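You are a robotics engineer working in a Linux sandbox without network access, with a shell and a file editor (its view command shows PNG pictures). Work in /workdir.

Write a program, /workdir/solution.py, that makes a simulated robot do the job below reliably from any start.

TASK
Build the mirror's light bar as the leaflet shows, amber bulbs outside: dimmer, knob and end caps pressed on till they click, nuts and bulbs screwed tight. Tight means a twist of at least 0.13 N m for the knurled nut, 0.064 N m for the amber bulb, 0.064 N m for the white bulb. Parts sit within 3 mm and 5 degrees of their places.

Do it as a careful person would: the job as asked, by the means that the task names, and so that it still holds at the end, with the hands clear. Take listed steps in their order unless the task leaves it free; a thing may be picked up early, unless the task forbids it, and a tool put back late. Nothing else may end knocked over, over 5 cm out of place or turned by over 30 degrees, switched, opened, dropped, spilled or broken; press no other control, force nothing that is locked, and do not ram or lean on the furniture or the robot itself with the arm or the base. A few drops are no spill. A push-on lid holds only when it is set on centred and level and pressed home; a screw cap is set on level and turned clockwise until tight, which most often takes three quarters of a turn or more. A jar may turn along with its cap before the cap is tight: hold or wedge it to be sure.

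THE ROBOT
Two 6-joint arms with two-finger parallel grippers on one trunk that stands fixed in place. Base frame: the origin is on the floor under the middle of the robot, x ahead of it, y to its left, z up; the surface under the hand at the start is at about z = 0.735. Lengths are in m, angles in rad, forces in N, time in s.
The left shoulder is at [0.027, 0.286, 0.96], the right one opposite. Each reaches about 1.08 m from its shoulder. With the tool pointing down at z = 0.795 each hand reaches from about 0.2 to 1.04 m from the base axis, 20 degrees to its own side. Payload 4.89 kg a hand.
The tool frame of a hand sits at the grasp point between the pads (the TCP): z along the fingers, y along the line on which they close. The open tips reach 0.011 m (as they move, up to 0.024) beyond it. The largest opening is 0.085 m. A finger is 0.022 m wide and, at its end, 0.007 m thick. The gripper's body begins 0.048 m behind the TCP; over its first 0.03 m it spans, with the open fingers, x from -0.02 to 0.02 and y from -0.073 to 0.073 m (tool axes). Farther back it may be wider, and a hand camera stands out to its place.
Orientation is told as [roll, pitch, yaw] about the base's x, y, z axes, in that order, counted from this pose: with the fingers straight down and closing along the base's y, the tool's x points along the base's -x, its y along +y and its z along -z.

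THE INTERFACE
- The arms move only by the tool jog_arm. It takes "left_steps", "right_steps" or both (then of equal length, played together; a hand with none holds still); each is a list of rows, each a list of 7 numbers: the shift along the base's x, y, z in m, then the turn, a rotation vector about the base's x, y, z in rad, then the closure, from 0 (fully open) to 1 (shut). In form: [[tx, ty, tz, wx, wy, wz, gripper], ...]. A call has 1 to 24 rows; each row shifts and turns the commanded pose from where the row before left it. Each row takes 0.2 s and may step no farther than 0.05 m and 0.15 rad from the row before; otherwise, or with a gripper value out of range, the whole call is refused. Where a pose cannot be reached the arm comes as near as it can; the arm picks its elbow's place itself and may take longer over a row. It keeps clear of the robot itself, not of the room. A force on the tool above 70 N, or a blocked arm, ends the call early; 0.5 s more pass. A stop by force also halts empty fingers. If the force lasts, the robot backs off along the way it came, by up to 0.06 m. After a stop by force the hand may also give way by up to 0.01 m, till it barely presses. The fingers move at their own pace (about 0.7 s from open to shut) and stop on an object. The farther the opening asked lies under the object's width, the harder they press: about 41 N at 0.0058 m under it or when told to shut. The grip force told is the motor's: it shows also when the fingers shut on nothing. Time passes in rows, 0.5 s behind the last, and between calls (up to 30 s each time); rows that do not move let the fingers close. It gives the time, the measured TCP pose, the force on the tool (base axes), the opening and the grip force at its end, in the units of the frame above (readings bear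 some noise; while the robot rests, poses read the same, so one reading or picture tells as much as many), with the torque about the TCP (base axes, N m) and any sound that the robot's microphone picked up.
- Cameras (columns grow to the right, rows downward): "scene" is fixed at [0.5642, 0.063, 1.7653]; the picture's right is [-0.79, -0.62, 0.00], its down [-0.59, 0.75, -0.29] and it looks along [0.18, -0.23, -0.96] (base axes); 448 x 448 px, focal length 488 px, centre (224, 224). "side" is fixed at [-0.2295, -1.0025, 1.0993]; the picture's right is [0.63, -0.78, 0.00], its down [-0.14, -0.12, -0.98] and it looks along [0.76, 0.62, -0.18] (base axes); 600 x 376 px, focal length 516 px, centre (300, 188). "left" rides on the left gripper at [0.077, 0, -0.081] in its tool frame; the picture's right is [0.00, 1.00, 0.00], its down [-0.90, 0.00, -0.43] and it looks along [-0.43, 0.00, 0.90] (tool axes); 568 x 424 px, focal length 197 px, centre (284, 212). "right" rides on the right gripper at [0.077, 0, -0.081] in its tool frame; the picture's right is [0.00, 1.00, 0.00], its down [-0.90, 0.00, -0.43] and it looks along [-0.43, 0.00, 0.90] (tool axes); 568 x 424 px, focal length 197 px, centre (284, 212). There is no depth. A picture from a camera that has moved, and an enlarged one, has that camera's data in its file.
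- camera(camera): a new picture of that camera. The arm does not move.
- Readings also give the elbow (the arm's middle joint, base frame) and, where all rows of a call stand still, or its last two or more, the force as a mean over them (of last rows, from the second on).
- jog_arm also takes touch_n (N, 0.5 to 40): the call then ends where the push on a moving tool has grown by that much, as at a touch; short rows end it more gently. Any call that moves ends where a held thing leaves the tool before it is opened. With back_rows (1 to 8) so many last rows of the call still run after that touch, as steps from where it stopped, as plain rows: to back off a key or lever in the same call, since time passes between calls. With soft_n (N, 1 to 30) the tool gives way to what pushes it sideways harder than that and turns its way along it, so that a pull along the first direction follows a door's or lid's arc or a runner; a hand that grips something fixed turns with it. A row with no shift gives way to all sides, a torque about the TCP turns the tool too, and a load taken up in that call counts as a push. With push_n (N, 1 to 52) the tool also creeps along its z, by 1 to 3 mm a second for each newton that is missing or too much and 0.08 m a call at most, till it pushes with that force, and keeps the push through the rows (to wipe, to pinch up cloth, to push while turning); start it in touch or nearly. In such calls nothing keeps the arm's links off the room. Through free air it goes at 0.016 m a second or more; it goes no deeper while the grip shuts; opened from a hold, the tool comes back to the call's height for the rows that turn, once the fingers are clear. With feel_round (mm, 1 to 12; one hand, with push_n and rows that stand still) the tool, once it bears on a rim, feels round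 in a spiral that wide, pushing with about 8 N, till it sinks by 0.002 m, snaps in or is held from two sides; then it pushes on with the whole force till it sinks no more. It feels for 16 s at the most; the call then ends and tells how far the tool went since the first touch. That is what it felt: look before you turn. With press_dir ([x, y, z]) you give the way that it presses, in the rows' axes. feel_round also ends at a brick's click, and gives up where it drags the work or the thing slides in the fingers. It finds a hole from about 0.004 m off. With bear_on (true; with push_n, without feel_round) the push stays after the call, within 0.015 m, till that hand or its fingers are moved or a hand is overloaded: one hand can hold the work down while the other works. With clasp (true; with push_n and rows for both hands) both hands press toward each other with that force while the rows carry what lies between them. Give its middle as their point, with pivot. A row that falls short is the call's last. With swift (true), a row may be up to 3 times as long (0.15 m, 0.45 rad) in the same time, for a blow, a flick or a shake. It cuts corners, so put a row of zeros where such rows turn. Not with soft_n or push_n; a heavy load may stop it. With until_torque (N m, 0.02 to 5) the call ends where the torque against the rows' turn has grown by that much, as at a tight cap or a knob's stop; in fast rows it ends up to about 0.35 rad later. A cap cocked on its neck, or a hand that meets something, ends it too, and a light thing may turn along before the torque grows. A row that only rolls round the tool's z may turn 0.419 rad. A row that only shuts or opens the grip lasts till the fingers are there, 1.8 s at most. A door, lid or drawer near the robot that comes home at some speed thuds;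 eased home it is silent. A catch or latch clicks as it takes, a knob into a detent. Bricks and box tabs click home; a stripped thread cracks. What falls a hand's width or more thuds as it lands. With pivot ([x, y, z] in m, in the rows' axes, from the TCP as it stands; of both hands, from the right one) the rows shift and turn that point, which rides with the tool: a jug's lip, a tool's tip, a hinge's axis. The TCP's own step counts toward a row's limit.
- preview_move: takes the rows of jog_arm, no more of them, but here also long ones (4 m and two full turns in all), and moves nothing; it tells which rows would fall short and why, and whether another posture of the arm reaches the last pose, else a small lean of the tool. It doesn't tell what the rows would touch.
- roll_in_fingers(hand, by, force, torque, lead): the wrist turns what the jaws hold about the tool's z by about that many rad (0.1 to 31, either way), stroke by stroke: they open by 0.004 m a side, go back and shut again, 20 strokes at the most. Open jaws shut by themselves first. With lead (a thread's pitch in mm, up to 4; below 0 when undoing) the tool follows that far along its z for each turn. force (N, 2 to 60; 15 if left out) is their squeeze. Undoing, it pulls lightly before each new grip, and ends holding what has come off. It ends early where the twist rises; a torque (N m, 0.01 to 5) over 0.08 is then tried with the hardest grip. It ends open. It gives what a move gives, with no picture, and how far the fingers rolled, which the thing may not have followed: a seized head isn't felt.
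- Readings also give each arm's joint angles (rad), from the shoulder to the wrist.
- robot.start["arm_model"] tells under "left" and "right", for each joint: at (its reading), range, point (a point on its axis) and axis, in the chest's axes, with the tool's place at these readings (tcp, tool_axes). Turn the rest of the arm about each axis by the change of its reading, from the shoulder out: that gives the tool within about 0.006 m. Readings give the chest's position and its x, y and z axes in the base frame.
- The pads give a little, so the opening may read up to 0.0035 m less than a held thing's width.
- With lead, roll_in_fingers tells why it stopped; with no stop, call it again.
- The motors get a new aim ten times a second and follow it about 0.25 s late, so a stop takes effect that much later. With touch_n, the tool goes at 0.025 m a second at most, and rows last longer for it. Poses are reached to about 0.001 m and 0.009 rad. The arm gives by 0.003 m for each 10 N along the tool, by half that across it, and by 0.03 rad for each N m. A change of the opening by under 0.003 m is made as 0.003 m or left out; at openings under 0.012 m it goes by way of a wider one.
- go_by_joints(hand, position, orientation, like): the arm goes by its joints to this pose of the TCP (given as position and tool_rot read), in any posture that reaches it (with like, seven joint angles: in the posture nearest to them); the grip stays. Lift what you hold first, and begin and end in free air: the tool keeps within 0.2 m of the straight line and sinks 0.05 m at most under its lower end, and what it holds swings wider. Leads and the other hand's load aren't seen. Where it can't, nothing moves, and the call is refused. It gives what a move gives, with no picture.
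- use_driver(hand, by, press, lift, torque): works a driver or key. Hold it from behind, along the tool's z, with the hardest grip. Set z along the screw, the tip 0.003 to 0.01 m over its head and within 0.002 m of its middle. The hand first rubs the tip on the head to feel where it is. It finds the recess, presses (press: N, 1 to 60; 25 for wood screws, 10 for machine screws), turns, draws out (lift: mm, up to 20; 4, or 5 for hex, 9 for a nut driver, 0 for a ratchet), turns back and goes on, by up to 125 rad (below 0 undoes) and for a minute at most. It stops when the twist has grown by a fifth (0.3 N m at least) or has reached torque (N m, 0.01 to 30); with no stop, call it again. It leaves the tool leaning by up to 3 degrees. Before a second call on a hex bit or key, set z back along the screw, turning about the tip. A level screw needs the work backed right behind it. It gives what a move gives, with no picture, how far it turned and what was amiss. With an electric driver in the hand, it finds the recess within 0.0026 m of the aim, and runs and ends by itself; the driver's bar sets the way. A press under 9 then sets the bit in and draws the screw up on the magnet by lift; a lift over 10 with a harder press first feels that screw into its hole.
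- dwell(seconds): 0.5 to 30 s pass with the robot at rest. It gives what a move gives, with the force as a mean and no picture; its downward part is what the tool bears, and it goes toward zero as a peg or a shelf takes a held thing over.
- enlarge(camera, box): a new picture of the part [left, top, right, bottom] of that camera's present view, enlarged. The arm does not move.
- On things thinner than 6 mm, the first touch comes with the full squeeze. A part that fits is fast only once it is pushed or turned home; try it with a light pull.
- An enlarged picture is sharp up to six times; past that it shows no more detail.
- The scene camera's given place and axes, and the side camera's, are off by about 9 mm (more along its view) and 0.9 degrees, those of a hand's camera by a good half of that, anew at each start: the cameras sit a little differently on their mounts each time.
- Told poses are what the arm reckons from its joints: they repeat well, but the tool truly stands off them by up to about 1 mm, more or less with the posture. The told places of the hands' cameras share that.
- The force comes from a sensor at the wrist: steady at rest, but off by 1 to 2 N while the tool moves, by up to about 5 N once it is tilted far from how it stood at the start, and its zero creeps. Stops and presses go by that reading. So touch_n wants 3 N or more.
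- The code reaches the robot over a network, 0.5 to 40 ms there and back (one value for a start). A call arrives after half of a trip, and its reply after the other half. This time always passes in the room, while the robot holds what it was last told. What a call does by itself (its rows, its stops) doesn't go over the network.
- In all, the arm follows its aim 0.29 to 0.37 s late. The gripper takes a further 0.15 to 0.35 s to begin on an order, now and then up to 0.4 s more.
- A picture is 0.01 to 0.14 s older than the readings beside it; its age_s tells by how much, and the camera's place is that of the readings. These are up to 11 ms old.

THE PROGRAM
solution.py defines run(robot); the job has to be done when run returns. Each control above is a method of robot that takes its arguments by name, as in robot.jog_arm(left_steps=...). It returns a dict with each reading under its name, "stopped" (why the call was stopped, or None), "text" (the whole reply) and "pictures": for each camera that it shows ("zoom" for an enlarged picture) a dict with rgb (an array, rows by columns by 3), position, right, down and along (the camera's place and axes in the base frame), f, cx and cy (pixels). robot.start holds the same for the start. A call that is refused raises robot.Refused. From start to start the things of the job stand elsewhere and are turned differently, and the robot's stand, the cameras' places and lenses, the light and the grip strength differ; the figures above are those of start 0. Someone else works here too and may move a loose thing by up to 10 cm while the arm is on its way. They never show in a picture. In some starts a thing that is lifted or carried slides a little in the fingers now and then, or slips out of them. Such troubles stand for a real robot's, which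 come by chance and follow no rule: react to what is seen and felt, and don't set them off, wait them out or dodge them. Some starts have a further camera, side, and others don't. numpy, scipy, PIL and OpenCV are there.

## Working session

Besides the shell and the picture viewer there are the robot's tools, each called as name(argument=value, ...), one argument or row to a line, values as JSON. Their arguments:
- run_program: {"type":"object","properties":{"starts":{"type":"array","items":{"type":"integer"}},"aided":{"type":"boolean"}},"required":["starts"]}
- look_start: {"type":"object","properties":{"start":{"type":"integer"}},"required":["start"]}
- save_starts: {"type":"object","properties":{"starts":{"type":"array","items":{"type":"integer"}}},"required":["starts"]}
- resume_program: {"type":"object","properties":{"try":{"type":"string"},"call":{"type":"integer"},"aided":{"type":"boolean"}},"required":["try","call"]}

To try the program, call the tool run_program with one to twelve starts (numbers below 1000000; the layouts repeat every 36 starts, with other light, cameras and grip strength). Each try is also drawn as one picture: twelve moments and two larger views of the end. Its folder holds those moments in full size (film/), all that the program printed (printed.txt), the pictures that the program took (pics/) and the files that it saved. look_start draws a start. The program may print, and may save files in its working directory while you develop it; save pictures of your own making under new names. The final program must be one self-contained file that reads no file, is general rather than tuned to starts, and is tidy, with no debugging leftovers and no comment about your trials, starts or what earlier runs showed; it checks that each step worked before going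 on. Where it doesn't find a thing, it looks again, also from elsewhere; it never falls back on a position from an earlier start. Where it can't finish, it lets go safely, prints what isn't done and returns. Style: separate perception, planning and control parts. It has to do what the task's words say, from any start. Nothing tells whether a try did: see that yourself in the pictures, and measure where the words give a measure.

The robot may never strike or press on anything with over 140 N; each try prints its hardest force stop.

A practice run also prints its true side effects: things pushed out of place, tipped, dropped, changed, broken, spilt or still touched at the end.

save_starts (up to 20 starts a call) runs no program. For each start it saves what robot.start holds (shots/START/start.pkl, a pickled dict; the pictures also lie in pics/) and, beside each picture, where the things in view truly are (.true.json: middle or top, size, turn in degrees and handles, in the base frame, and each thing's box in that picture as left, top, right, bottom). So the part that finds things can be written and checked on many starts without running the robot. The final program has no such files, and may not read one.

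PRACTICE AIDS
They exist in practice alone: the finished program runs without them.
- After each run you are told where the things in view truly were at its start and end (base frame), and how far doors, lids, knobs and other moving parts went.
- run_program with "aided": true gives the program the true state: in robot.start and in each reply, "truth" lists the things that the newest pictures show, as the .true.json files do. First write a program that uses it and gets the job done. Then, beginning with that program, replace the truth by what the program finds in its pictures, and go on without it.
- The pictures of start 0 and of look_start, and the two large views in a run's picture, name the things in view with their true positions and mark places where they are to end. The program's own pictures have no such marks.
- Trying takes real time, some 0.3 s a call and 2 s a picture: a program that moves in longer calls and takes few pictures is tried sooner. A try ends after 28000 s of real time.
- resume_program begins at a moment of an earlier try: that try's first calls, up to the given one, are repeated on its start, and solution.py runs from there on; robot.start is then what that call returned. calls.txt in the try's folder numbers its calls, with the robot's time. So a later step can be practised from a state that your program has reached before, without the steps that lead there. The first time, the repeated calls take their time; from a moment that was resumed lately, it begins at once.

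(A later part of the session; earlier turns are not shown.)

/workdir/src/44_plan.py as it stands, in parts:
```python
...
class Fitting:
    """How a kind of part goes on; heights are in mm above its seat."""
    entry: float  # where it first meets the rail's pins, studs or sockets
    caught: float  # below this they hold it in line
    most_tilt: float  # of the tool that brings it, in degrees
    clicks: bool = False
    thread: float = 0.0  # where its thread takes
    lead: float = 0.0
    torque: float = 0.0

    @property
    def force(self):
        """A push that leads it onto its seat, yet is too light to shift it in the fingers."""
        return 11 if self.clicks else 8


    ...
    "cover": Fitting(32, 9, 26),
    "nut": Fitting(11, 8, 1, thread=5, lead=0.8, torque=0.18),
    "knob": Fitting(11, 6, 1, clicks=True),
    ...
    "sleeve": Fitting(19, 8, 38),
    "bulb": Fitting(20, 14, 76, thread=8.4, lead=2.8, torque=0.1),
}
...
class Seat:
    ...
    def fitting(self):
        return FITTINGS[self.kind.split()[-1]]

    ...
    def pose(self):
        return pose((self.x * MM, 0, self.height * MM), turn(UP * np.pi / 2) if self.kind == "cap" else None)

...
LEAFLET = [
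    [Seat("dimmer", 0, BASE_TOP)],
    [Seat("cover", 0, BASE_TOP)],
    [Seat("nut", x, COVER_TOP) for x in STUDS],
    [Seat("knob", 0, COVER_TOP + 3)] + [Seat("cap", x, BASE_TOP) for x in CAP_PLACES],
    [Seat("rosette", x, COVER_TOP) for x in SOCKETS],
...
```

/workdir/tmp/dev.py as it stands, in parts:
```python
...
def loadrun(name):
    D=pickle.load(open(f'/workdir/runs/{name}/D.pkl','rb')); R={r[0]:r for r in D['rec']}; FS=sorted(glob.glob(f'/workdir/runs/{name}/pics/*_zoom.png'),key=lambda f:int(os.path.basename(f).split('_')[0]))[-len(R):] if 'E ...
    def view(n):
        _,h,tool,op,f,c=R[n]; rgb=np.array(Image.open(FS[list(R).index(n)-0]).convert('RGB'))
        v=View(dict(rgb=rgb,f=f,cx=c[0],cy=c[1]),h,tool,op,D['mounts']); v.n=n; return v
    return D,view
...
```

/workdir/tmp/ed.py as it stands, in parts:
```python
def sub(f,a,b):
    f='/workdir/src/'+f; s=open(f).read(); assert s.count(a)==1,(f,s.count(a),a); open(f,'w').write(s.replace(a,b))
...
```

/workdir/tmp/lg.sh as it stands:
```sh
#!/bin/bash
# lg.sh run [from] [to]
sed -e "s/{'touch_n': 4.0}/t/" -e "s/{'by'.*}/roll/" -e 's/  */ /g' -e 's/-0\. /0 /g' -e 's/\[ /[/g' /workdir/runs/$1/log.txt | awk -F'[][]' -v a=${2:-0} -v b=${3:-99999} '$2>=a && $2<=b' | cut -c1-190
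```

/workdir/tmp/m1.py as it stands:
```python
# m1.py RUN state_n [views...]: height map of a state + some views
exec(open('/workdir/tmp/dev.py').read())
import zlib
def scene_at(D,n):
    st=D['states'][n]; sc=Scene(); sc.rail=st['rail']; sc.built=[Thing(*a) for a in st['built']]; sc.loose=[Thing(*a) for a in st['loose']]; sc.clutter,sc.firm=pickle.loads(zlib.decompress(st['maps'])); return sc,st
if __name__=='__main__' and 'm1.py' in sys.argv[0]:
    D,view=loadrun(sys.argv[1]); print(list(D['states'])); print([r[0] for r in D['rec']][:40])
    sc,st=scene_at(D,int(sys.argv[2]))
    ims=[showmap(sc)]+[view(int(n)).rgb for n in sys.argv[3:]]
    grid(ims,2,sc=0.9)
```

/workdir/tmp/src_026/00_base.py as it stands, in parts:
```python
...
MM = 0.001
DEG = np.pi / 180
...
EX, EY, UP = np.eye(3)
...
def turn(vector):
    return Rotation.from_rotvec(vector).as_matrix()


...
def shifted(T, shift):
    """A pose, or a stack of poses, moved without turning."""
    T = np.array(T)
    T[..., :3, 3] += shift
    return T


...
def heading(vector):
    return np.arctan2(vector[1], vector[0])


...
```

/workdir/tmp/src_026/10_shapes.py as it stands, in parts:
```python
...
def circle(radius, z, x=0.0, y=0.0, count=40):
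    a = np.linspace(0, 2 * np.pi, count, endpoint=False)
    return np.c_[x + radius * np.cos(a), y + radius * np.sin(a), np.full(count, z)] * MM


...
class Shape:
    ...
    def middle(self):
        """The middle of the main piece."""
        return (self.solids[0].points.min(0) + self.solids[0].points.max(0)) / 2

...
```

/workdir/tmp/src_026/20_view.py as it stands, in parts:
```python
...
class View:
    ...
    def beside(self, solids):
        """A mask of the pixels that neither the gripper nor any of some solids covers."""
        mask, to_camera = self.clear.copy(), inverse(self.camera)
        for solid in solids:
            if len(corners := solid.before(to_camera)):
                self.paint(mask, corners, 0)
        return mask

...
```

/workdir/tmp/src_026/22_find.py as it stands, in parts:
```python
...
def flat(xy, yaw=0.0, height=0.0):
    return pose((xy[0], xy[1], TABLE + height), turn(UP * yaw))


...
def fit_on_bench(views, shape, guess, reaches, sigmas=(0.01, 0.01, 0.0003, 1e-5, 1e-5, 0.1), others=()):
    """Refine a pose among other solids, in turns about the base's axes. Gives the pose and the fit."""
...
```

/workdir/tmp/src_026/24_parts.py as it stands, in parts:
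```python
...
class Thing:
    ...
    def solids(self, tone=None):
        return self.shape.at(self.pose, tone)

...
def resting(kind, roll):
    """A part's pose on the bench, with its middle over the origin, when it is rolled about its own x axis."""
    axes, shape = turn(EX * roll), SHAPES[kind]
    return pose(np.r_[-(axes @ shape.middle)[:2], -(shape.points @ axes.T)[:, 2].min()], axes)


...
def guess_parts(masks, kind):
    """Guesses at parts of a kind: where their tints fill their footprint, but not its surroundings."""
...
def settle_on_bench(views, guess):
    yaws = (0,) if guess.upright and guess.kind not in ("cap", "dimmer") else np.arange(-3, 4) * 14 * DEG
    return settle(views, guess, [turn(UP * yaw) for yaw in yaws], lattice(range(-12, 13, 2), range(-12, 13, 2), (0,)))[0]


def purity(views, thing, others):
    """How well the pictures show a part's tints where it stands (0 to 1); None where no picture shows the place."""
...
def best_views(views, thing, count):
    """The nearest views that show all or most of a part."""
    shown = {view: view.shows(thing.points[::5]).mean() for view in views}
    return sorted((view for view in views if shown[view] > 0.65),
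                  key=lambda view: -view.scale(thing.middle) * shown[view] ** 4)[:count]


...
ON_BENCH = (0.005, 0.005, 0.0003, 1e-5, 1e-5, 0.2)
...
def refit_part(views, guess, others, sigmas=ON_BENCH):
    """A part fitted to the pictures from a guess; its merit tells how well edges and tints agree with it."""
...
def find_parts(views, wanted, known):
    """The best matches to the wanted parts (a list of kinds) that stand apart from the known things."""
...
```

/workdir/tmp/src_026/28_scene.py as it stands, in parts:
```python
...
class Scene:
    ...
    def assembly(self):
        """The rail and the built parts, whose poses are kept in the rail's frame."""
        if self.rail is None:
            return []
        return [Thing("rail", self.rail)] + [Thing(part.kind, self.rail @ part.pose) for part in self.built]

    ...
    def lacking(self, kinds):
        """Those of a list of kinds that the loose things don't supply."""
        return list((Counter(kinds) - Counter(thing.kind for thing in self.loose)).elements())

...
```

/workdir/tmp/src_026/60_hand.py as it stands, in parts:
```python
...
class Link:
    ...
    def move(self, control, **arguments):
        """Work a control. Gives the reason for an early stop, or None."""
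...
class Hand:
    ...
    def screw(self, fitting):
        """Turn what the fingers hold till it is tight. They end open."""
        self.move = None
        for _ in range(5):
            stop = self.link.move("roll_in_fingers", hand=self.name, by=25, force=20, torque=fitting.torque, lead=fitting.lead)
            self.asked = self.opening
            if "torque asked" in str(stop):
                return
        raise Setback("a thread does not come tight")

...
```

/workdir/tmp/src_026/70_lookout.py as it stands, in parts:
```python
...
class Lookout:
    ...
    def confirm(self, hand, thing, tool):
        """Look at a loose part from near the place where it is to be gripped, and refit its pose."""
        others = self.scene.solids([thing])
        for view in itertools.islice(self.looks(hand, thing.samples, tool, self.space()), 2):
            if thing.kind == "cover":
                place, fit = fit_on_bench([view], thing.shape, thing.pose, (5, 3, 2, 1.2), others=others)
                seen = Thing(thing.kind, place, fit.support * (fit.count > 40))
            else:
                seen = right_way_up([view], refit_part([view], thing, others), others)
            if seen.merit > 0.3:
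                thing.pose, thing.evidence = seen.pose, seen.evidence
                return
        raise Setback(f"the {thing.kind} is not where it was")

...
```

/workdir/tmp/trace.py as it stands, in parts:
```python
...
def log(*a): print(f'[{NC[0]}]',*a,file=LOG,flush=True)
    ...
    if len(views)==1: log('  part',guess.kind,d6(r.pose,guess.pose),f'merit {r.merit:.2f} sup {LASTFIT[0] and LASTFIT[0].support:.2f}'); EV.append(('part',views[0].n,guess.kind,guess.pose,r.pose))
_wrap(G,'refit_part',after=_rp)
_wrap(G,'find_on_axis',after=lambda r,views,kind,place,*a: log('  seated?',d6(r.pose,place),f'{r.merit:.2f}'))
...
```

```bash
cd /workdir && cat > tmp/h4.py <<'E'
import re,glob
for f in sorted(glob.glob('/workdir/runs/02[5-9]*/log.txt')):
    out=[];st=None
    for l in open(f):
        if 'MOVE' in l: kind=l.split('s ',1)[1][:3]; rolled=[]
        if "'by'" in l: rolled.append(re.search(r'rolled=(\S+)',l).group(1)[:4]+'/'+re.search(r'strokes=(\S+)',l).group(1)); st=1
        m=re.search(r'rail (\w+) \[.*?\] (\S+) sup (\S+)',l)
        if m and st: out.append(f"{kind[0]}{'+'.join(rolled[-2:])}:{m.group(2)}{'' if float(m.group(3))>0.6 else '!!'}"); st=None
    print(f.split('/')[-2].replace('_start','_'),' '.join(out))
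E
python3 tmp/h4.py; grep -n "roll_in" -A3 runs/027_start20/calls.txt | sed -n 20,34p | cut -c1-400; tmp/lg.sh 027_start17 400 520 | grep -E "rail|MOVE" | cut -c1-100
```

```text
025_0 n15.7/6+5.04/4:-0.18 n15.7/6+4.15/4:0.05 w18.3/7+0.31/2:-0.0 w18.3/7+0.31/2:-0.04 a18.1/7+0.48/2:0.42 a18.5/7+0.01/2:0.7
025_15 n15.7/6+5.04/4:-0.21 n15.7/6+3.15/4:0.14
025_16 n15.7/6+2.44/3:-0.14 n15.7/6+4.17/4:-0.15 a18.6/7+0.0/2:-0.55 a18.3/7+0.31/2:0.14 w17.9/7+0.66/2:0.19 w18.1/7+0.48/2:-0.35
025_5 n15.7/6+2.26/3:-0.54 n15.7/6+3.56/4:-0.15
026_10 n15.7/6+4.24/4:-0.21 n15.7/6+3.17/4:-0.06 a18.6/7+0.01/2:-0.28 w18.1/7+0.34/2:0.08 w18.1/7+0.34/2:0.58 a18.3/7+0.17/2:0.02
026_15 n15.7/6+5.04/4:-0.03 n15.7/6+2.44/3:-0.04 a17.9/7+0.66/2:-0.02 a18.3/7+0.31/2:0.16 w18.1/7+0.48/2:-0.19 w18.3/7+0.31/2:-0.03
026_21 n15.7/6+2.44/3:-0.03 n15.7/6+5.49/4:0.07 a18.6/7+0.0/2:0.09 w18.1/7+0.48/2:-0.03 a18.3/7+0.29/2:-0.21 w18.1/7+0.48/2:-0.07
026_5 n15.7/6+2.26/3:-0.82 n15.7/6+5.60/4:-0.25 w18.3/7+0.17/2:-0.06 w18.3/7+0.17/2:0.2 a18.1/7+0.52/2:0.01 a18.5/7+0.15/2:0.1
027_17 n15.7/6+4.27/4:-0.23 n15.7/6+5.16/4:-0.17 w17.2/7+1.46/3:-0.44!! a18.1/7+0.52/2:-0.21 w18.3/7+0.17/2:-0.24 a18.5/7+0.01/2:0.02
027_18 n15.7/6+5.60/4:-0.04 n15.7/6+5.60/4:-0.18 a18.6/7+0.01/2:-0.01 w17.8/7+0.69/2:0.21 w18.1/7+0.34/2:-0.01 a18.3/7+0.17/2:0.01
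027_19 n15.7/6+5.04/4:-0.25 n15.7/6+2.30/3:0.39 a17.9/7+0.64/2:-0.27 a18.3/7+0.29/2:0.09 w17.9/7+0.66/2:0.53 w18.1/7+0.48/2:-0.27
027_20 n15.7/6+3.15/4:0.16 n15.7/6+5.06/4:-0.34 a17.1/6+1.39/3:-0.8!! w18.3/7+0.31/2:-0.1 w17.9/7+0.66/2:0.19 a18.5/7+0.14/2:-0.59
027_22 n15.7/6+2.44/3:0.26 n15.7/6+4.62/4:0.2 a18.6/7+0.01/2:-0.26 w17.9/7+0.68/2:-0.08 w18.1/7+0.50/2:-0.14 a18.3/7+0.31/2:0.28
027_23 n15.7/6+3.17/4:-0.27 n15.7/6+5.60/4:-0.01 a17.9/7+0.52/2:-0.31 a18.3/7+0.34/2:-0.05 w18.1/7+0.34/2:-0.17 w17.9/7+0.52/2:0.63
--
514:514 1496.0 s roll_in_fingers
515:515 1519.5 s roll_in_fingers
516-516 1521.2 s jog_arm
517-517 1522.9 s jog_arm
518-518 1523.0 s enlarge
--
534:534 1622.8 s roll_in_fingers
535:535 1646.8 s roll_in_fingers
536-536 1648.5 s jog_arm
537-537 1650.3 s jog_arm
538-538 1650.3 s enlarge
--
563:563 1775.5 s roll_in_fingers
564:564 1798.0 s roll_in_fingers
[406] rail True [0. 0. -0.2] 0.0 sup 0.93 n 201 [0.1 0.16]
[415] rail False [0.9 -1.2 0 ] -0.44 sup 0.18 n 36 [0.49 0.34]
[415] MOVE 754s amber bulb left at [0.705, 0.088] tilt 22,68 cost 4.0 -> the amber bulb at +142 mm
[427] rail True [1.9 -0.1 -0.2] -3.62 sup 0.73 n 93 [0.95 0.61]
[447] rail True [-1.3 -0.1 -0.1] -0.21 sup 0.88 n 97 [0.37 0.16]
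[447] MOVE 850s white bulb right at [0.568, -0.045] tilt 37,37 cost 0.8 -> the white bulb at -48 mm
[456] rail True [-2.6 0 0. ] -1.36 sup 0.84 n 216 [0.1 0.21]
[473] rail True [0.4 0.5 0.2] -0.24 sup 0.84 n 311 [0.09 0.16]
[473] MOVE 939s amber bulb left at [0.957, 0.022] tilt 25,44 cost 3.2 -> [0.644, -0.144]
[488] MOVE 954s amber bulb right at [0.644, -0.148] tilt 37,38 cost 0.8 -> the amber bulb at -142 mm
[500] rail True [0.2 -1. 0.1] 0.04 sup 0.81 n 206 [0.25 0.13]
[515] rail True [-0.2 0.4 0.2] 0.02 sup 0.79 n 212 [0.14 0.17]
```

```bash
cd /workdir && cat tmp/m5.py; python3 tmp/m5.py 027_start22 0 40 0.657 -0.185 0.746; sed -n '/^def find_parts/,/^def [a-eg-z]/p' src/24_parts.py | head -60
```

```text
# m5.py RUN from to x y z : crops around a point in the views of a call range
exec(open('/workdir/tmp/m1.py').read())
D,view=loadrun(sys.argv[1]); a,b=map(int,sys.argv[2:4]); P=np.array(list(map(float,sys.argv[4:7]))); ims=[]
for r in D['rec']:
    if a<r[0]<=b:
        v=view(r[0])
        if v.shows(P[None])[0]:
            c=v.project(P); h=0.045*v.scale(P); M=np.array([[110/h,0,110-c[0]*110/h],[0,110/h,110-c[1]*110/h]])
            im=cv2.warpAffine(v.rgb,M,(220,220),flags=cv2.INTER_CUBIC); cv2.putText(im,str(r[0]),(3,14),0,0.5,(255,0,0),2); ims.append(im)
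grid(ims,6)
def find_parts(views, wanted, known):
    """The best matches to the wanted parts (a list of kinds) that stand apart from the known things."""
    others = [solid for thing in known for solid in thing.solids()]
    masks = {view: view.beside(others) for view in views}
    guesses = [guess for kind in set(wanted) for guess in guess_parts(masks, kind)]
    guesses += [Thing(kind, rack.pose @ pose((x * MM, 0, RACK_TOP * MM + 0.04)))
                for rack in known if rack.kind == "rack" for x in RACK_HOLES for kind in set(wanted) if "bulb" in kind]
    fitted = []
    for guess in guesses:
        if not any(map(guess.overlaps, known)) and (purity(best_views(views, guess, 6), guess, others) or 0) > 0.2:
            settled = settle_on_bench(views, guess)
            for sigmas, likely in [(ON_BENCH, 1.0)] + [(PROPPED, 0.85)] * ("bulb" in guess.kind):
                fitted.append(refit_part(views, settled, others, sigmas))
                fitted[-1].merit *= likely * guess.merit
    found, wanted = [], list(wanted)
    for thing in sorted(fitted, key=lambda thing: -thing.merit):
        if thing.merit > 0.4 and thing.kind in wanted and not any(map(thing.overlaps, found + known)):
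            found.append(right_way_up(views, thing, others))
            wanted.remove(thing.kind)
    return found


def find_stray(views, kind, known):
    """A part that has come to rest in any pose, on the bench or on the known things; or None."""
    shape, tint = SHAPES[kind], MARKS[kind][0][0]
    alike = [thing for thing in known if thing.kind in MARKS and MARKS[thing.kind][0][0] == tint]
    masks = {view: view.beside([solid for thing in alike for solid in thing.solids()]) for view in views}
    others = [solid for thing in known for solid in thing.solids()]
    radius, heights = np.ptp(shape.solids[0].points, axis=0).max() / 2 / MM, np.arange(8, 100, 6) * MM
    scores = np.array([correlate(tints, BENCH.annulus(0, radius)) - correlate(tints, BENCH.annulus(radius + 4, radius + 10))
                       for tints in (tint_map(masks, tint, height) for height in heights)])
    turns, shifts = Rotation.random(300, random_state=0).as_matrix(), lattice(*[range(-9, 10, 3)] * 3)
    fitted = []
    for cell in BENCH.peaks(scores.max(0), 0.12, 0.02, 6):
        blob = Thing(kind, shifted(flat(BENCH.xy[cell], height=heights[scores[(slice(None), *cell)].argmax()]), -shape.middle))
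        fitted += [refit_part(views, guess, others, PROPPED) for guess in settle(views, blob, turns, shifts)[:5]]
    fitted = [thing for thing in fitted if thing.merit > 0.4 and not any(map(thing.overlaps, alike))]
    return right_way_up(views, max(fitted, key=lambda thing: thing.merit), others) if fitted else None


def fit_held(view, kind, held):
    """Refine the pose of a part in the tool's frame: it may slide along the pads, most of all downward. Gives the fit too."""
    shape, down = SHAPES[kind], -view.tool[2, :3]
    pivot = pose(apply(held, np.zeros(3) if "bulb" in kind else shape.middle), turn(EY * np.arctan2(down[0], down[2])))
    wobble = 0.1 if "bulb" in kind else 0.01
    fingers = [Solid(points).moved(inverse(held)) for points in gripper_pieces(view.opening)[:6]]
    to_camera = inverse(view.mounts[view.hand])

    def placed(x):
        return pivot @ nudge(x) @ inverse(pivot) @ held

    fit = fit_edges([Sighting(view, shape, lambda x: to_camera @ placed(x), fingers, in_hand=True)],
                    (0.0008, 0.0005, 0.004, wobble, 0.1 if "bulb" in kind else 0.03, wobble), np.array([3, 2, 1.2, 1]) * MM)
    return placed(fit.x), fit


def find_on_axis(views, kind, place, top, others):
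    """A part that stands at a place, or up to `top` above it; its merit is the share of its outline that shows there."""
    fitted = []
    for height in np.arange(0, top + 0.002, 0.004):
```

View /workdir/tmp/g1.png

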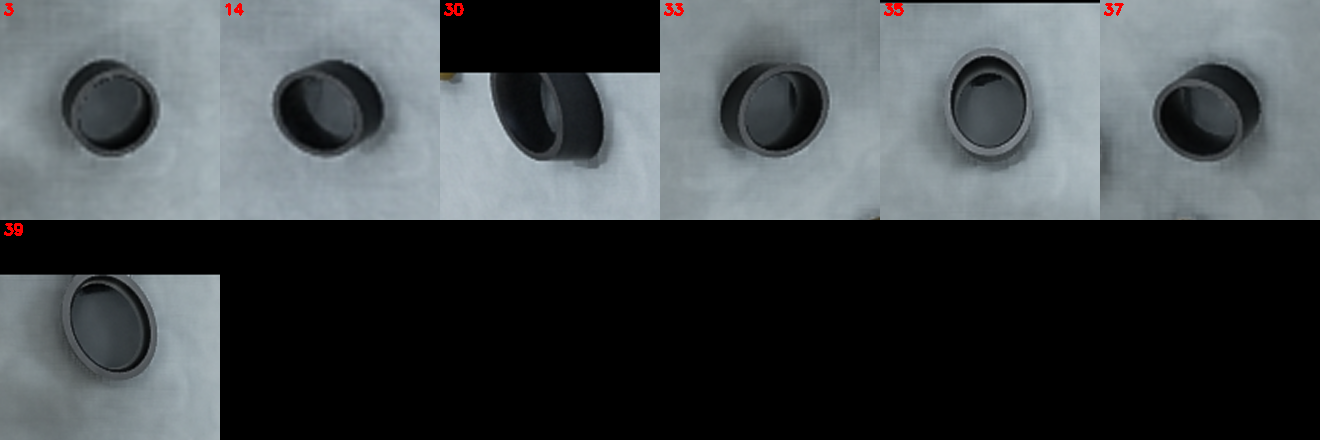

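```bash
cd /workdir && sed -n '1,/^def find_parts/p' src/24_parts.py; sed -n '/^class View/,/^class Sighting\|^@dataclass/p' src/20_view.py
```

```text
@dataclass(eq=False)
class Thing:
    kind: str
    pose: np.ndarray
    merit: float = 1.0  # how well the pictures agree with it
    evidence: float = 0.0  # how strongly they speak against its being the other way up

    @property
    def shape(self):
        return SHAPES[self.kind]

    @property
    def middle(self):
        return apply(self.pose, self.shape.middle)

    @property
    def points(self):
        return apply(self.pose, self.shape.points)

    @property
    def samples(self):
        """A few points all around it."""
        return self.points[::max(len(self.points) // 30, 1)]

    @property
    def upright(self):
        return self.pose[2, 2] > 0.9

    @property
    def propped(self):
        """Whether it rests on something else than the bare bench alone."""
        rests = [resting(self.kind, roll)[2, 2] for roll, _, _ in RESTS.get(self.kind, [(0, 0, 0)])]
        return self.points[:, 2].min() > TABLE + 0.004 or np.abs(np.abs(rests) - abs(self.pose[2, 2])).min() > 0.1

    def solids(self, tone=None):
        return self.shape.at(self.pose, tone)

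    def overlaps(self, other):
        """Whether one of the two has its middle, or much of its main piece, within the other's main piece."""
        def inside(a, b):
            points = apply(inverse(b.pose) @ a.pose, (a.shape.solids[0].points + a.shape.middle) / 2)
            planes = b.shape.solids[0].planes
            return np.mean(np.all(points @ planes[:, :3].T + planes[:, 3] < 0, 1)) > 0.15
        return inside(self, other) or inside(other, self)


def lattice(xs, ys, zs):
    return np.array(list(itertools.product(xs, ys, zs))) * MM


def bulb_marks(tint):
    return [(tint, lathe([(14, 4), (8, 12)], count=10), 1), ("white", lathe([(5, -20), (4, -32)], count=6), 0.6)]


# Points within each kind of part, with the tint that pictures show there and its weight; below 0: they don't show it.
MARKS = {
    "cover": [("bare", lattice(np.linspace(-180, 180, 19), (-20, 20), (20,)), -1)],
    "rack": [("wood", lattice(np.linspace(-144, 144, 19), (-14, 14), (22,)), 1)],
    "dimmer": [("green", lattice((-17, -8, 0, 8, 17), (-9, 0, 9), (4, 9, 14)), 1)],
    "cap": [("black", lattice((-24, -12, 0, 12, 24), (-4, 4), (5, 14, 23)), 1)],
    "nut": [("brass", lathe([(5, 4), (5, 10)], count=8), 1)],
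    "knob": [("black", lathe([(8, 4), (8, 12)], count=8), 1)],
    "sleeve": [("black", lathe([(14.5, 7), (14.5, 15)], count=12), 1)],
    "rosette": [("brass", circle(18.8, 6, count=20), 1), ("brass", circle(4, 5, count=6), -0.7)],
    "amber bulb": bulb_marks("amber"),
    "white bulb": bulb_marks("white"),
}


def resting(kind, roll):
    """A part's pose on the bench, with its middle over the origin, when it is rolled about its own x axis."""
    axes, shape = turn(EX * roll), SHAPES[kind]
    return pose(np.r_[-(axes @ shape.middle)[:2], -(shape.points @ axes.T)[:, 2].min()], axes)


# How each kind may rest on the bench: the roll, the number of headings to try over a full turn, and how likely it is.
RESTS = {
    "dimmer": [(90 * DEG, 24, 1.0), (0, 24, 0.95)],
    "cap": [(90 * DEG, 24, 1.0), (0, 24, 1.0)],
    "nut": [(0, 1, 1.0), (90 * DEG, 12, 0.85)],
    "knob": [(0, 1, 1.0), (90 * DEG, 12, 0.85)],
    "sleeve": [(0, 1, 1.0), (90 * DEG, 24, 0.9)],
    "rosette": [(0, 1, 1.0), (180 * DEG, 1, 0.95)],
    "amber bulb": [(90 * DEG - BULB_LEAN, 24, 1.0)],
    "white bulb": [(90 * DEG - BULB_LEAN, 24, 1.0)],
}


def tint_map(masks, tint, height):
    """Where all of some views show a tint in their masked pixels, on a level plane over the bench."""
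    lack, count = np.zeros((2, *BENCH.shape), np.float32)
    for view, mask in masks.items():
        pixels = BENCH.pixels(view, TABLE + height)
        seen = view.sample(mask, pixels, nearest=True)
        lack += (1 - view.tint(tint, pixels)) ** 2 * seen
        count += seen
    return (1 - np.sqrt(lack / np.maximum(count, 1))) * (count > 0)


def stencil(points):
    """A filter that takes the mean over some places around a cell."""
    cells = np.round(points[:, :2] / BENCH.cell).astype(int)
    reach = np.abs(cells).max()
    kernel = np.zeros((2 * reach + 1,) * 2, np.float32)
    np.add.at(kernel, tuple((cells + reach).T), 1 / len(cells))
    return kernel


def guess_parts(masks, kind):
    """Guesses at parts of a kind: where their tints fill their footprint, but not its surroundings."""
    guesses = []
    for roll, headings, likely in RESTS[kind]:
        rest = resting(kind, roll)
        height = apply(rest, SHAPES[kind].middle)[2]
        maps = {tint: tint_map(masks, tint, height) for tint in {mark[0] for mark in MARKS[kind]}}
        rim, outward = silhouette(apply(rest, SHAPES[kind].solids[0].points), lambda points: points[:, :2], 0.004)
        marks = [(tint, apply(rest, points), weight) for tint, points, weight in MARKS[kind]]
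        marks.append((marks[0][0], rim + 0.007 * np.c_[outward, 0 * rim[:, 0]], -sum(max(m[2], 0) for m in marks)))
        best, yaws = np.zeros((2, *BENCH.shape), np.float32)
        for yaw in np.arange(headings) * 2 * np.pi / headings:
            score = sum(weight * correlate(maps[tint], stencil(points @ turn(UP * yaw).T)) for tint, points, weight in marks)
            yaws[score > best] = yaw
            best = np.maximum(best, score)
        for cell in BENCH.peaks(best, 0.15, 0.012, 40):
            for reverse in (0, np.pi) if kind == "dimmer" and roll else (0,):
                guesses.append(Thing(kind, flat(BENCH.xy[cell], yaws[cell] + reverse) @ rest, likely))
    return guesses


def settle(views, guess, turns, shifts):
    """For each turn of a guess about its middle, the shift where its outline has the most contrast; the best first."""
    about, views, scored = pose(guess.middle), best_views(views, guess, 4), []
    for axes in turns:
        place, score = about @ pose(axes=axes) @ inverse(about) @ guess.pose, np.zeros(len(shifts))
        for view in views:
            points, normals, tones = visible_outline(view, guess.shape, inverse(view.camera) @ place, [])
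            if len(points):
                pixels = view.project(apply(place, points)[:, None] + shifts)
                step = normals[:, None] * max(0.002 * view.scale(guess.middle), 2)
                score += np.clip(view.ink(pixels - step, tones) - view.ink(pixels + step, tones), 0, 0.3).mean(0)
        scored.append((score.max(), shifted(place, shifts[score.argmax()])))
    return [Thing(guess.kind, place) for _, place in sorted(scored, key=lambda pair: -pair[0])]


def settle_on_bench(views, guess):
    yaws = (0,) if guess.upright and guess.kind not in ("cap", "dimmer") else np.arange(-3, 4) * 14 * DEG
    return settle(views, guess, [turn(UP * yaw) for yaw in yaws], lattice(range(-12, 13, 2), range(-12, 13, 2), (0,)))[0]


def purity(views, thing, others):
    """How well the pictures show a part's tints where it stands (0 to 1); None where no picture shows the place."""
    shares = []
    for view in views:
        hiding, eye = view.around(thing.points, others), view.camera[:3, 3]
        share = 1.0
        for tint, points, weight in MARKS[thing.kind]:
            points = apply(thing.pose, points)
            seen = view.shows(points)
            for solid in hiding:
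                seen &= solid.entry(eye, points, 0.001) > 0.97
            if seen.mean() < 0.5:
                break
            alike = (tint, "glare") if tint == "brass" and weight > 0 else (tint,)  # brass may mirror a lamp
            found = np.max([view.tint(name, view.project(points[seen])) for name in alike], 0).mean()
            share *= 1 - abs(weight) * (1 - found if weight > 0 else found)
        else:
            shares.append(share)
    return float(np.median(shares)) if shares else None


def best_views(views, thing, count):
    """The nearest views that show all or most of a part."""
    shown = {view: view.shows(thing.points[::5]).mean() for view in views}
    return sorted((view for view in views if shown[view] > 0.65),
                  key=lambda view: -view.scale(thing.middle) * shown[view] ** 4)[:count]


# How far a part may be from a guess (shifts, then turns) when it rests on the bench, and when something props it up.
ON_BENCH = (0.005, 0.005, 0.0003, 1e-5, 1e-5, 0.2)
PROPPED = (0.005, 0.005, 0.003, 0.15, 0.15, 0.3)


def refit_part(views, guess, others, sigmas=ON_BENCH):
    """A part fitted to the pictures from a guess; its merit tells how well edges and tints agree with it."""
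    views = best_views(views, guess, 6)
    if not views:
        return replace(guess, merit=0.0)
    place, fit = fit_on_bench(views, guess.shape, guess.pose, (4, 3, 2, 1.5), sigmas, others)
    pure = purity(views, Thing(guess.kind, place), others) or 0
    return replace(guess, pose=place, merit=fit.support * np.sqrt(pure) * (1 - 0.25 / len(views) ** 2))


# Black parts that only their holes tell top from bottom: the holes' places, and the half spans of the faces, in mm.
HOLED_FACES = {"cap": ((-17, 17), (25, 5)), "knob": ((0,), (7, 7))}


def hole_evidence(view, thing, others):
    """Above 0 if the picture shows holes in a part's bottom face, below 0 if it shows that face plain."""
    places, (long, short) = HOLED_FACES[thing.kind]
    face, eye = apply(thing.pose, lattice(range(-long, long + 1, 2), range(-short, short + 1, 2), (0,))), view.camera[:3, 3]
    facing = unit(eye - face.mean(0)) @ -thing.pose[:3, 2]
    hidden = any((solid.entry(eye, face, 0.001) < 0.99).any() for solid in view.around(face, others))
    if facing < 0.25 or hidden or not view.shows(face).all():
        return 0.0
    light, shifts = view.smooth.mean(2), lattice(range(-3, 4), range(-3, 4), (0,))[:, None]

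    def ring(radius, x):
        return view.sample(light, view.project(apply(thing.pose, circle(radius, 0, x, count=16) + shifts)))

    ratio = np.mean([ring(1.5, x).mean(1) / np.maximum(np.percentile(ring(6, x), 30, axis=1), 1) for x in places], 0).min()
    return (1 - 2 * ramp(ratio, 0.65, 0.95)) * ramp(facing * view.scale(thing.middle), 200, 700)


def dome_evidence(view, thing):
    """Above 0 if the picture shows a rosette's top face domed, below 0 if it shows that face evenly shaded and flat."""
    facing = unit(view.camera[:3, 3] - thing.middle) @ thing.pose[:3, 2]
    if facing < 0.6 or not view.shows(thing.samples).all():
        return 0.0
    light = np.log(view.smooth[..., :2].mean(2) + 10)
    rings = [view.sample(light, view.project(apply(thing.pose, circle(r, 9, count=24)))) for r in (17, 18.8, 20.6)]
    return (2 * ramp(np.percentile(np.ptp(rings, axis=0), 65), 0.05, 0.15) - 1) * ramp(facing * view.scale(thing.middle), 500, 1000)


def right_way_up(views, thing, others):
    """A part, turned over if all pictures so far speak for that."""
    over = replace(thing, pose=thing.pose @ pose(2 * thing.shape.middle, turn(EX * np.pi)))
    evidence = thing.evidence
    if thing.kind in HOLED_FACES:
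        evidence += sum(hole_evidence(view, thing, others) - hole_evidence(view, over, others) for view in views)
    elif thing.kind == "rosette":
        evidence += sum(dome_evidence(view, thing) - dome_evidence(view, over) for view in views)
    return replace(over, evidence=-evidence) if evidence < -0.1 else replace(thing, evidence=evidence)


def find_long_part(views, kind, others):
    """The cover or the rack among other solids, or None."""
    guesses, fitted = [], []
    for guess, _ in long_part_guesses(views, kind):
        if len(guesses) < 10 and all(gap(guess, other) > 0.02 for other in guesses):
            guesses.append(guess)
            place, fit = fit_on_bench(views, SHAPES[kind], guess, (6, 3, 2, 1.5), others=others)
            if fit.support > 0.35:
                fitted.append(Thing(kind, place, fit.support * (purity(views, Thing(kind, place), others) or 0) ** 2))
    return max(fitted, key=lambda thing: thing.merit, default=None)


def find_parts(views, wanted, known):
class View:
    """A picture of a hand's camera, with the hand's pose. `mounts` holds each camera's pose on its tool."""

    def __init__(self, picture, hand, tool, opening, mounts):
        self.rgb = np.ascontiguousarray(picture["rgb"])
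        self.f = float(picture["f"])
        self.centre = np.array([picture["cx"], picture["cy"]], float) - 0.5
        self.hand, self.tool, self.opening, self.mounts = hand, tool, opening, mounts
        self.size = np.array(self.rgb.shape[1::-1])
        self.darkness = -(self.smooth.min(2) / 160) ** 1.25
        self.yellowness = self.smooth @ np.array([0.5, 0.5, -1], np.float32) / 120 + 0.7 * self.darkness
        self.masked_for, self.mask = None, None

    @property
    def smooth(self):
        return cv2.GaussianBlur(self.rgb.astype(np.float32), (0, 0), 0.8)

    @property
    def clear(self):
        """A mask of the pixels that the gripper surely leaves free."""
        mount = self.mounts[self.hand]
        if self.masked_for is not mount:
            margin = 0.006 if mount is CAMERA_ON_TOOL else 0.0012
            self.masked_for, self.mask = mount, np.ones(self.rgb.shape[:2], np.uint8)
            for points in gripper_pieces(self.opening)[:7]:
                grown = (points[:, None] + margin * np.vstack([np.eye(3), -np.eye(3)])).reshape(-1, 3)
                self.paint(self.mask, apply(self.tool, grown), 0)
        return self.mask

    @cached_property
    def tints(self):
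        """For each colour of the kit and of the bench, how much each pixel has it (0 to 255)."""
        r, g, b = self.smooth[::3, ::3].reshape(-1, 3).T
        greyish = (b > 0.99 * r) & (b > 0.96 * g) & (b < 1.45 * r) & (g > 75) & (g < 205)
        bench = np.median(np.c_[r, g, b][greyish], 0) if greyish.any() else np.array([135, 146, 154], np.float32)
        red, light, blue = np.moveaxis(np.log(self.smooth / bench + 0.03), 2, 0)
        warm, yellow = red - light, light - blue
        plain = ramp(np.abs(warm) + np.abs(yellow), 0.42, 0.26)
        shares = {"black": ramp(light, -0.2, -0.8) * plain,
                  "brass": ramp(yellow, 0.38, 0.52) * ramp(warm, 0.05, 0.15),
                  "amber": ramp(yellow, 0.55, 0.8) * ramp(warm, 0.12, 0.2) * ramp(light, -0.7, -0.4),
                  "wood": ramp(yellow, 0.2, 0.28) * ramp(warm, 0.1, 0.16),
                  "green": ramp(warm, -0.2, -0.32) * ramp(yellow, 0.0, 0.1),
                  "white": ramp(light, 0.08, 0.26) * ramp(np.abs(warm - 0.06) + np.abs(yellow - 0.05), 0.22, 0.11),
                  "glare": ramp(light, 0.22, 0.36),
                  "tape": ramp(light, 0.1, 0.2) * ramp(warm, 0.2, 0.15) * ramp(np.abs(yellow - 0.45), 0.35, 0.25),
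                  "bare": (ramp(light, -0.68, -0.55) * ramp(light + 2 * np.maximum(warm, -0.05), 0.36, 0.28)
                           * ramp(np.abs(warm + 0.03), 0.17, 0.12) * ramp(np.abs(yellow - 0.07), 0.22, 0.16))}
        return {name: np.round(255 * share).astype(np.uint8) for name, share in shares.items()}

    @property
    def camera(self):
        return self.tool @ self.mounts[self.hand]

    def pixels(self, in_camera):
        return self.centre + self.f * in_camera[..., :2] / np.maximum(in_camera[..., 2:], 0.005)

    def project(self, points):
        return self.pixels(apply(inverse(self.camera), points))

    def on_plane(self, pixels, z):
        rays = np.concatenate([(pixels - self.centre) / self.f, np.ones_like(pixels[..., :1])], -1)
        rays = rays @ self.camera[:3, :3].T
        return self.camera[:3, 3] + rays * (z - self.camera[2, 3]) / np.minimum(rays[..., 2:], -1e-3)

    def scale(self, point):
        """Pixels for each metre at a point."""
        return self.f / max(apply(inverse(self.camera), point)[2], 0.02)

    def sample(self, image, pixels, nearest=False):
        values = cv2.remap(image, np.atleast_2d(pixels[..., 0]).astype(np.float32),
                           np.atleast_2d(pixels[..., 1]).astype(np.float32),
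                           cv2.INTER_NEAREST if nearest else cv2.INTER_LINEAR, borderMode=cv2.BORDER_CONSTANT)
        return values if pixels.ndim > 2 else values[0]

    def tint(self, name, pixels):
        """How much some pixels have a tint (0 to 1)."""
        return self.sample(self.tints[name], pixels) / np.float32(255)

    def ink(self, pixels, tones):
        """Along each row of pixels, what is higher within a piece of that row's tone than around it."""
        darkness, yellowness = self.sample(self.darkness, pixels), self.sample(self.yellowness, pixels)
        return np.sign(tones)[:, None] * np.where(np.abs(tones)[:, None] == YELLOW, yellowness, darkness)

    def beside(self, solids):
        """A mask of the pixels that neither the gripper nor any of some solids covers."""
        mask, to_camera = self.clear.copy(), inverse(self.camera)
        for solid in solids:
            if len(corners := solid.before(to_camera)):
                self.paint(mask, corners, 0)
        return mask

    def shows(self, points):
        return self.sample(self.clear, self.project(points), nearest=True) > 0

    def around(self, points, solids):
        """Those of some solids that overlap a set of points in the picture, or nearly do."""
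        pixels, margin = self.project(points), 0.006 * self.scale(points[0])
        low, high = pixels.min(0) - margin, pixels.max(0) + margin
        spans = ((solid, self.project(solid.points)) for solid in solids)
        return [solid for solid, span in spans if np.all(span.max(0) > low) and np.all(span.min(0) < high)]

    def paint(self, image, points, value):
        """Fill the outline of a convex set of points."""
        hull = cv2.convexHull(np.clip(self.project(points), -2e4, 2e4).astype(np.float32))
        cv2.fillConvexPoly(image, np.round(hull * 16).astype(np.int32), value, shift=4)


@dataclass
```

```bash
cd /workdir && cat > tmp/d1.py <<'E'
# d1.py RUN last_view_n kind x y [roll yaw]: why a part was or wasn't found in a survey
exec(open('/workdir/tmp/m1.py').read())
run,b,kind=sys.argv[1],int(sys.argv[2]),sys.argv[3]; xy=np.array(list(map(float,sys.argv[4:6])))
D,view=loadrun(run); ns=[r[0] for r in D['rec'] if r[0]<=b][-18:]; views=[view(n) for n in ns]
n=min(k for k in D['states'] if k>b); sc,st=scene_at(D,n)
known=sc.assembly[:1]+[t for t in sc.loose if t.kind in('rack','cover')]; others=[s for t in known for s in t.solids()]
masks={v:v.beside(others) for v in views}
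gs=[g for g in guess_parts(masks,kind) if np.linalg.norm(g.middle[:2]-xy)<0.025]
print(ns,len(gs))
for g in gs:
    p=purity(best_views(views,g,6),g,others); s=settle_on_bench(views,g); r=refit_part(views,s,others)
    print(g.middle.round(3),g.upright,'overl',any(map(g.overlaps,known)),'pur',p,'fit',r.middle.round(4),round(r.merit,2),[round(purity([v],r,others) or -1,2) for v in best_views(views,r,6)])
t=Thing(kind,flat(xy,float(sys.argv[7])*DEG if len(sys.argv)>7 else 0)@resting(kind,float(sys.argv[6])*DEG if len(sys.argv)>6 else 0)); r=refit_part(views,t,others)
print('true start:',r.middle.round(4),round(r.merit,2),[round(purity([v],r,others) or -1,2) for v in best_views(views,r,6)], fit_on_bench(best_views(views,t,6),t.shape,t.pose,(4,3,2,1.5),ON_BENCH,others)[1].support)
print([(t.kind,t.middle.round(3)) for t in sc.loose if np.linalg.norm(t.middle[:2]-xy)<0.04])
E
python3 tmp/d1.py 027_start22 40 sleeve 0.657 -0.185; python3 tmp/d1.py 027_start17 40 cap 0.779 -0.023 0 -110; python3 tmp/m5.py 027_start17 0 40 0.779 -0.023 0.749
```

```text
[3, 5, 7, 9, 11, 14, 16, 18, 20, 22, 24, 26, 28, 30, 33, 35, 37, 39] 2
[ 0.656 -0.186  0.746] True overl False pur 0.9555555582046509 fit [ 0.659  -0.1844  0.746 ] 0.39 [0.88, 0.7, 0.96, 0.98, 0.95, 0.99]
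[ 0.656 -0.186  0.752] False overl False pur 0.9645425081253052 fit [ 0.6591 -0.1848  0.7525] 0.38 [0.73, 0.91, 0.94, 0.98, 0.89, 0.95]
true start: [ 0.6563 -0.1854  0.7459] 0.83 [0.76, 0.93, 0.98, 0.97, 1.0, 0.99] 0.843065693430657
[]
[3, 5, 7, 9, 11, 14, 16, 18, 20, 22, 24, 26, 28, 30, 34, 36, 38, 40] 5
[ 0.762 -0.012  0.743] False overl False pur 0.7990850210189819 fit [ 0.7661 -0.005   0.7435] 0.18 [1.0, 0.69, 0.8, 0.69, 0.91, 0.69]
[ 0.782 -0.026  0.743] False overl False pur 0.9732680320739746 fit [ 0.7803 -0.0265  0.7435] 0.28 [0.98, 0.98, 0.49, 0.96, 0.99, 0.77]
[ 0.798 -0.02   0.743] False overl False pur 0.8754249215126038 fit [ 0.7996 -0.009   0.7435] 0.21 [0.82, 0.02, 0.75, 0.8, 0.71, 0.83]
[ 0.76  -0.01   0.749] True overl False pur 0.7415032386779785 fit [ 0.7599 -0.0145  0.749 ] 0.19 [0.81, 0.71, 0.66, 0.75, 0.89, 0.73]
[ 0.782 -0.028  0.749] True overl False pur 0.988496720790863 fit [ 0.7783 -0.0253  0.749 ] 0.36 [0.98, 1.0, 0.97, 1.0, 0.91, 0.99]
true start: [ 0.7781 -0.0216  0.749 ] 0.03 [0.96, 0.85, 0.9, 0.68, 0.9, 0.85] 0.03383458646616541
[]
```

View /workdir/tmp/g1.png

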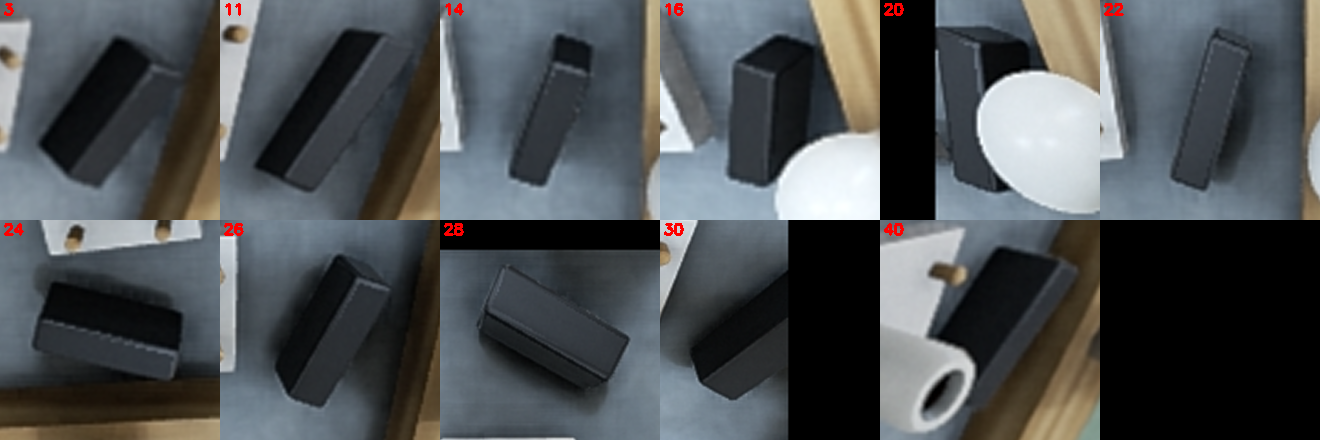

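```bash
cd /workdir && cat > tmp/e1.py <<'E'
exec(open('/workdir/tmp/ed.py').read())
sub('24_parts.py','''

# Black parts that only''','''

def refit_around(views, guess, others, sigmas=ON_BENCH):
    """Like refit_part; but a weak fit, which may have caught on an inner edge, is also tried from a little to each side."""
    fitted = [refit_part(views, guess, others, sigmas)]
    if 0.2 < fitted[0].merit < 0.7:
        for shift in circle(3, 0, count=4) @ turn(UP * heading(fitted[0].pose[:, 0])).T:
            fitted.append(refit_part(views, replace(guess, pose=shifted(fitted[0].pose, shift)), others, sigmas))
    return max(fitted, key=lambda thing: thing.merit + 0.05 * (thing is fitted[0]))


# Black parts that only''')
sub('24_parts.py','fitted.append(refit_part(views, settled, others, sigmas))','fitted.append(refit_around(views, settled, others, sigmas))')
sub('70_lookout.py','refit_part([view], thing, others)','refit_around([view], thing, others)')
sub('44_plan.py','''    torque: float = 0.0
''','''    torque: float = 0.0
    squeeze: float = 0.0  # while it is run down its thread: light, so that the fingers slip before the rail turns along
''')
sub('44_plan.py','torque=0.18)','torque=0.18, squeeze=20)')
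sub('44_plan.py','torque=0.1)','torque=0.1, squeeze=8)')
sub('60_hand.py','''            stop = self.link.move("roll_in_fingers", hand=self.name, by=25, force=20, torque=fitting.torque, lead=fitting.lead)
''','''            stop = self.link.move("roll_in_fingers", hand=self.name, by=25, force=fitting.squeeze,
                                  torque=fitting.torque, lead=fitting.lead)
''')
E
python3 tmp/e1.py; sed -i "s/_wrap(G,'refit_part',after=_rp)/_wrap(G,'refit_around',after=_rp)/" tmp/trace.py; ls runs/027_start17 | tr '\n' ' '; cat > tmp/d2.py <<'E'
# d2.py RUN... : redo the first survey's part finding, compare with what the run had
exec(open('/workdir/tmp/m1.py').read())
cv2.setNumThreads(1)
def job(run):
    D,view=loadrun(run); n=min(k for k in D['states'] if k>0); b=int(re.search(r'\[(\d+)\] SURVEY',open(f'/workdir/runs/{run}/log.txt').read()).group(1))
    views=[view(r[0]) for r in D['rec'] if r[0]<=b]; sc,st=scene_at(D,n)
    known=sc.assembly[:1]+[t for t in sc.loose if t.kind in('rack','cover')]; t0=time.time()
    found=find_parts(views,[s.kind for step in LEAFLET for s in step if s.kind!='cover'],known); out=[]
    for t in found:
        o=min((o for o in sc.loose if o.kind==t.kind),key=lambda o:np.linalg.norm(o.middle-t.middle)); d=np.linalg.norm(o.middle-t.middle)
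        if d>0.0012 or t.merit<0.6: out.append(f'{t.kind[:3]} {t.middle.round(3).tolist()} {t.merit:.2f} (was {o.merit:.2f} d {d/MM:.1f})')
    return f'{run} {len(found)} {time.time()-t0:.0f}s '+'; '.join(out)
import multiprocessing as mp
for r in mp.Pool(2).imap(job,sys.argv[1:]): print(r,flush=True)
E
python3 tmp/d2.py 027_start22 027_start17 026_start15 027_start20
```

```text
D.pkl calls.txt film film.png log.txt pics printed.txt solution.py 027_start22 18 42s sle [0.656, -0.185, 0.746] 0.83 (was 0.92 d 74.8); dim [0.588, -0.318, 0.75] 0.72 (was 0.72 d 348.9); amb [0.865, 0.237, 0.805] 0.49 (was 0.49 d 0.0)
027_start17 18 44s dim [0.691, -0.451, 0.75] 0.83 (was 0.83 d 641.7); amb [0.957, 0.022, 0.757] 0.58 (was 0.58 d 0.0); amb [0.705, 0.088, 0.758] 0.56 (was 0.56 d 0.0); cap [0.779, -0.023, 0.749] 0.48 (was 0.87 d 589.4)
026_start15 17 40s dim [0.712, -0.515, 0.75] 0.68 (was 0.68 d 803.9)
027_start20 18 39s dim [0.93, -0.524, 0.75] 0.87 (was 0.87 d 634.5); amb [0.654, 0.138, 0.805] 0.51 (was 0.51 d 0.0)
```

```bash
cd /workdir && cat > tmp/d3.py <<'E'
exec(open('/workdir/tmp/m1.py').read())
import glob
for run in sys.argv[1:]:
    D,view=loadrun(run); n=min(k for k in D['states'] if k>0); b=int(re.search(r'\[(\d+)\] SURVEY',open(f'/workdir/runs/{run}/log.txt').read()).group(1))
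    views=[view(r[0]) for r in D['rec'] if r[0]<=b]; sc,st=scene_at(D,n)
    known=sc.assembly[:1]+[t for t in sc.loose if t.kind in('rack','cover')]; others=[s for t in known for s in t.solids()]
    print(run,sc.lacking([s.kind for step in LEAFLET[1:] for s in step]))
    for t in sc.loose:
        if 'bulb' in t.kind and t.merit<0.7:
            vs=best_views(views,t,6); print('  ',t.kind,t.middle.round(3),round(t.merit,2),'sup',round(fit_on_bench(vs,t.shape,t.pose,(2,1.5),ON_BENCH,others)[1].support,2),[(v.n,round(purity([v],t,others) or -1,2)) for v in vs])
E
python3 tmp/d3.py 026_start15 027_start22 027_start17 027_start20;  python3 tmp/m5.py 027_start22 0 40 0.865 0.237 0.805
```

```text
026_start15 ['cap']
027_start22 ['sleeve']
   amber bulb [0.865 0.237 0.805] 0.49 sup 0.89 [(26, 0.31), (20, 0.35), (22, 0.31), (18, 0.3), (39, 0.3), (16, 0.32)]
027_start17 ['cap']
   white bulb [0.785 0.037 0.806] 0.67 sup 0.79 [(26, 0.34), (20, 1.0), (22, 1.0), (3, 0.52), (14, 0.99), (16, 0.9)]
   amber bulb [0.957 0.022 0.757] 0.58 sup 0.87 [(20, 0.64), (11, 0.82), (22, 0.68), (40, 0.59), (14, 0.47)]
   amber bulb [0.705 0.088 0.758] 0.56 sup 0.85 [(26, 0.38), (22, 0.72), (24, 0.29), (14, 0.56), (16, 0.43), (20, 0.51)]
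027_start20 []
   white bulb [0.575 0.137 0.807] 0.61 sup 0.76 [(16, 1.0), (14, 1.0)]
   amber bulb [0.654 0.138 0.805] 0.51 sup 0.91 [(16, 0.36), (14, 0.35)]
```

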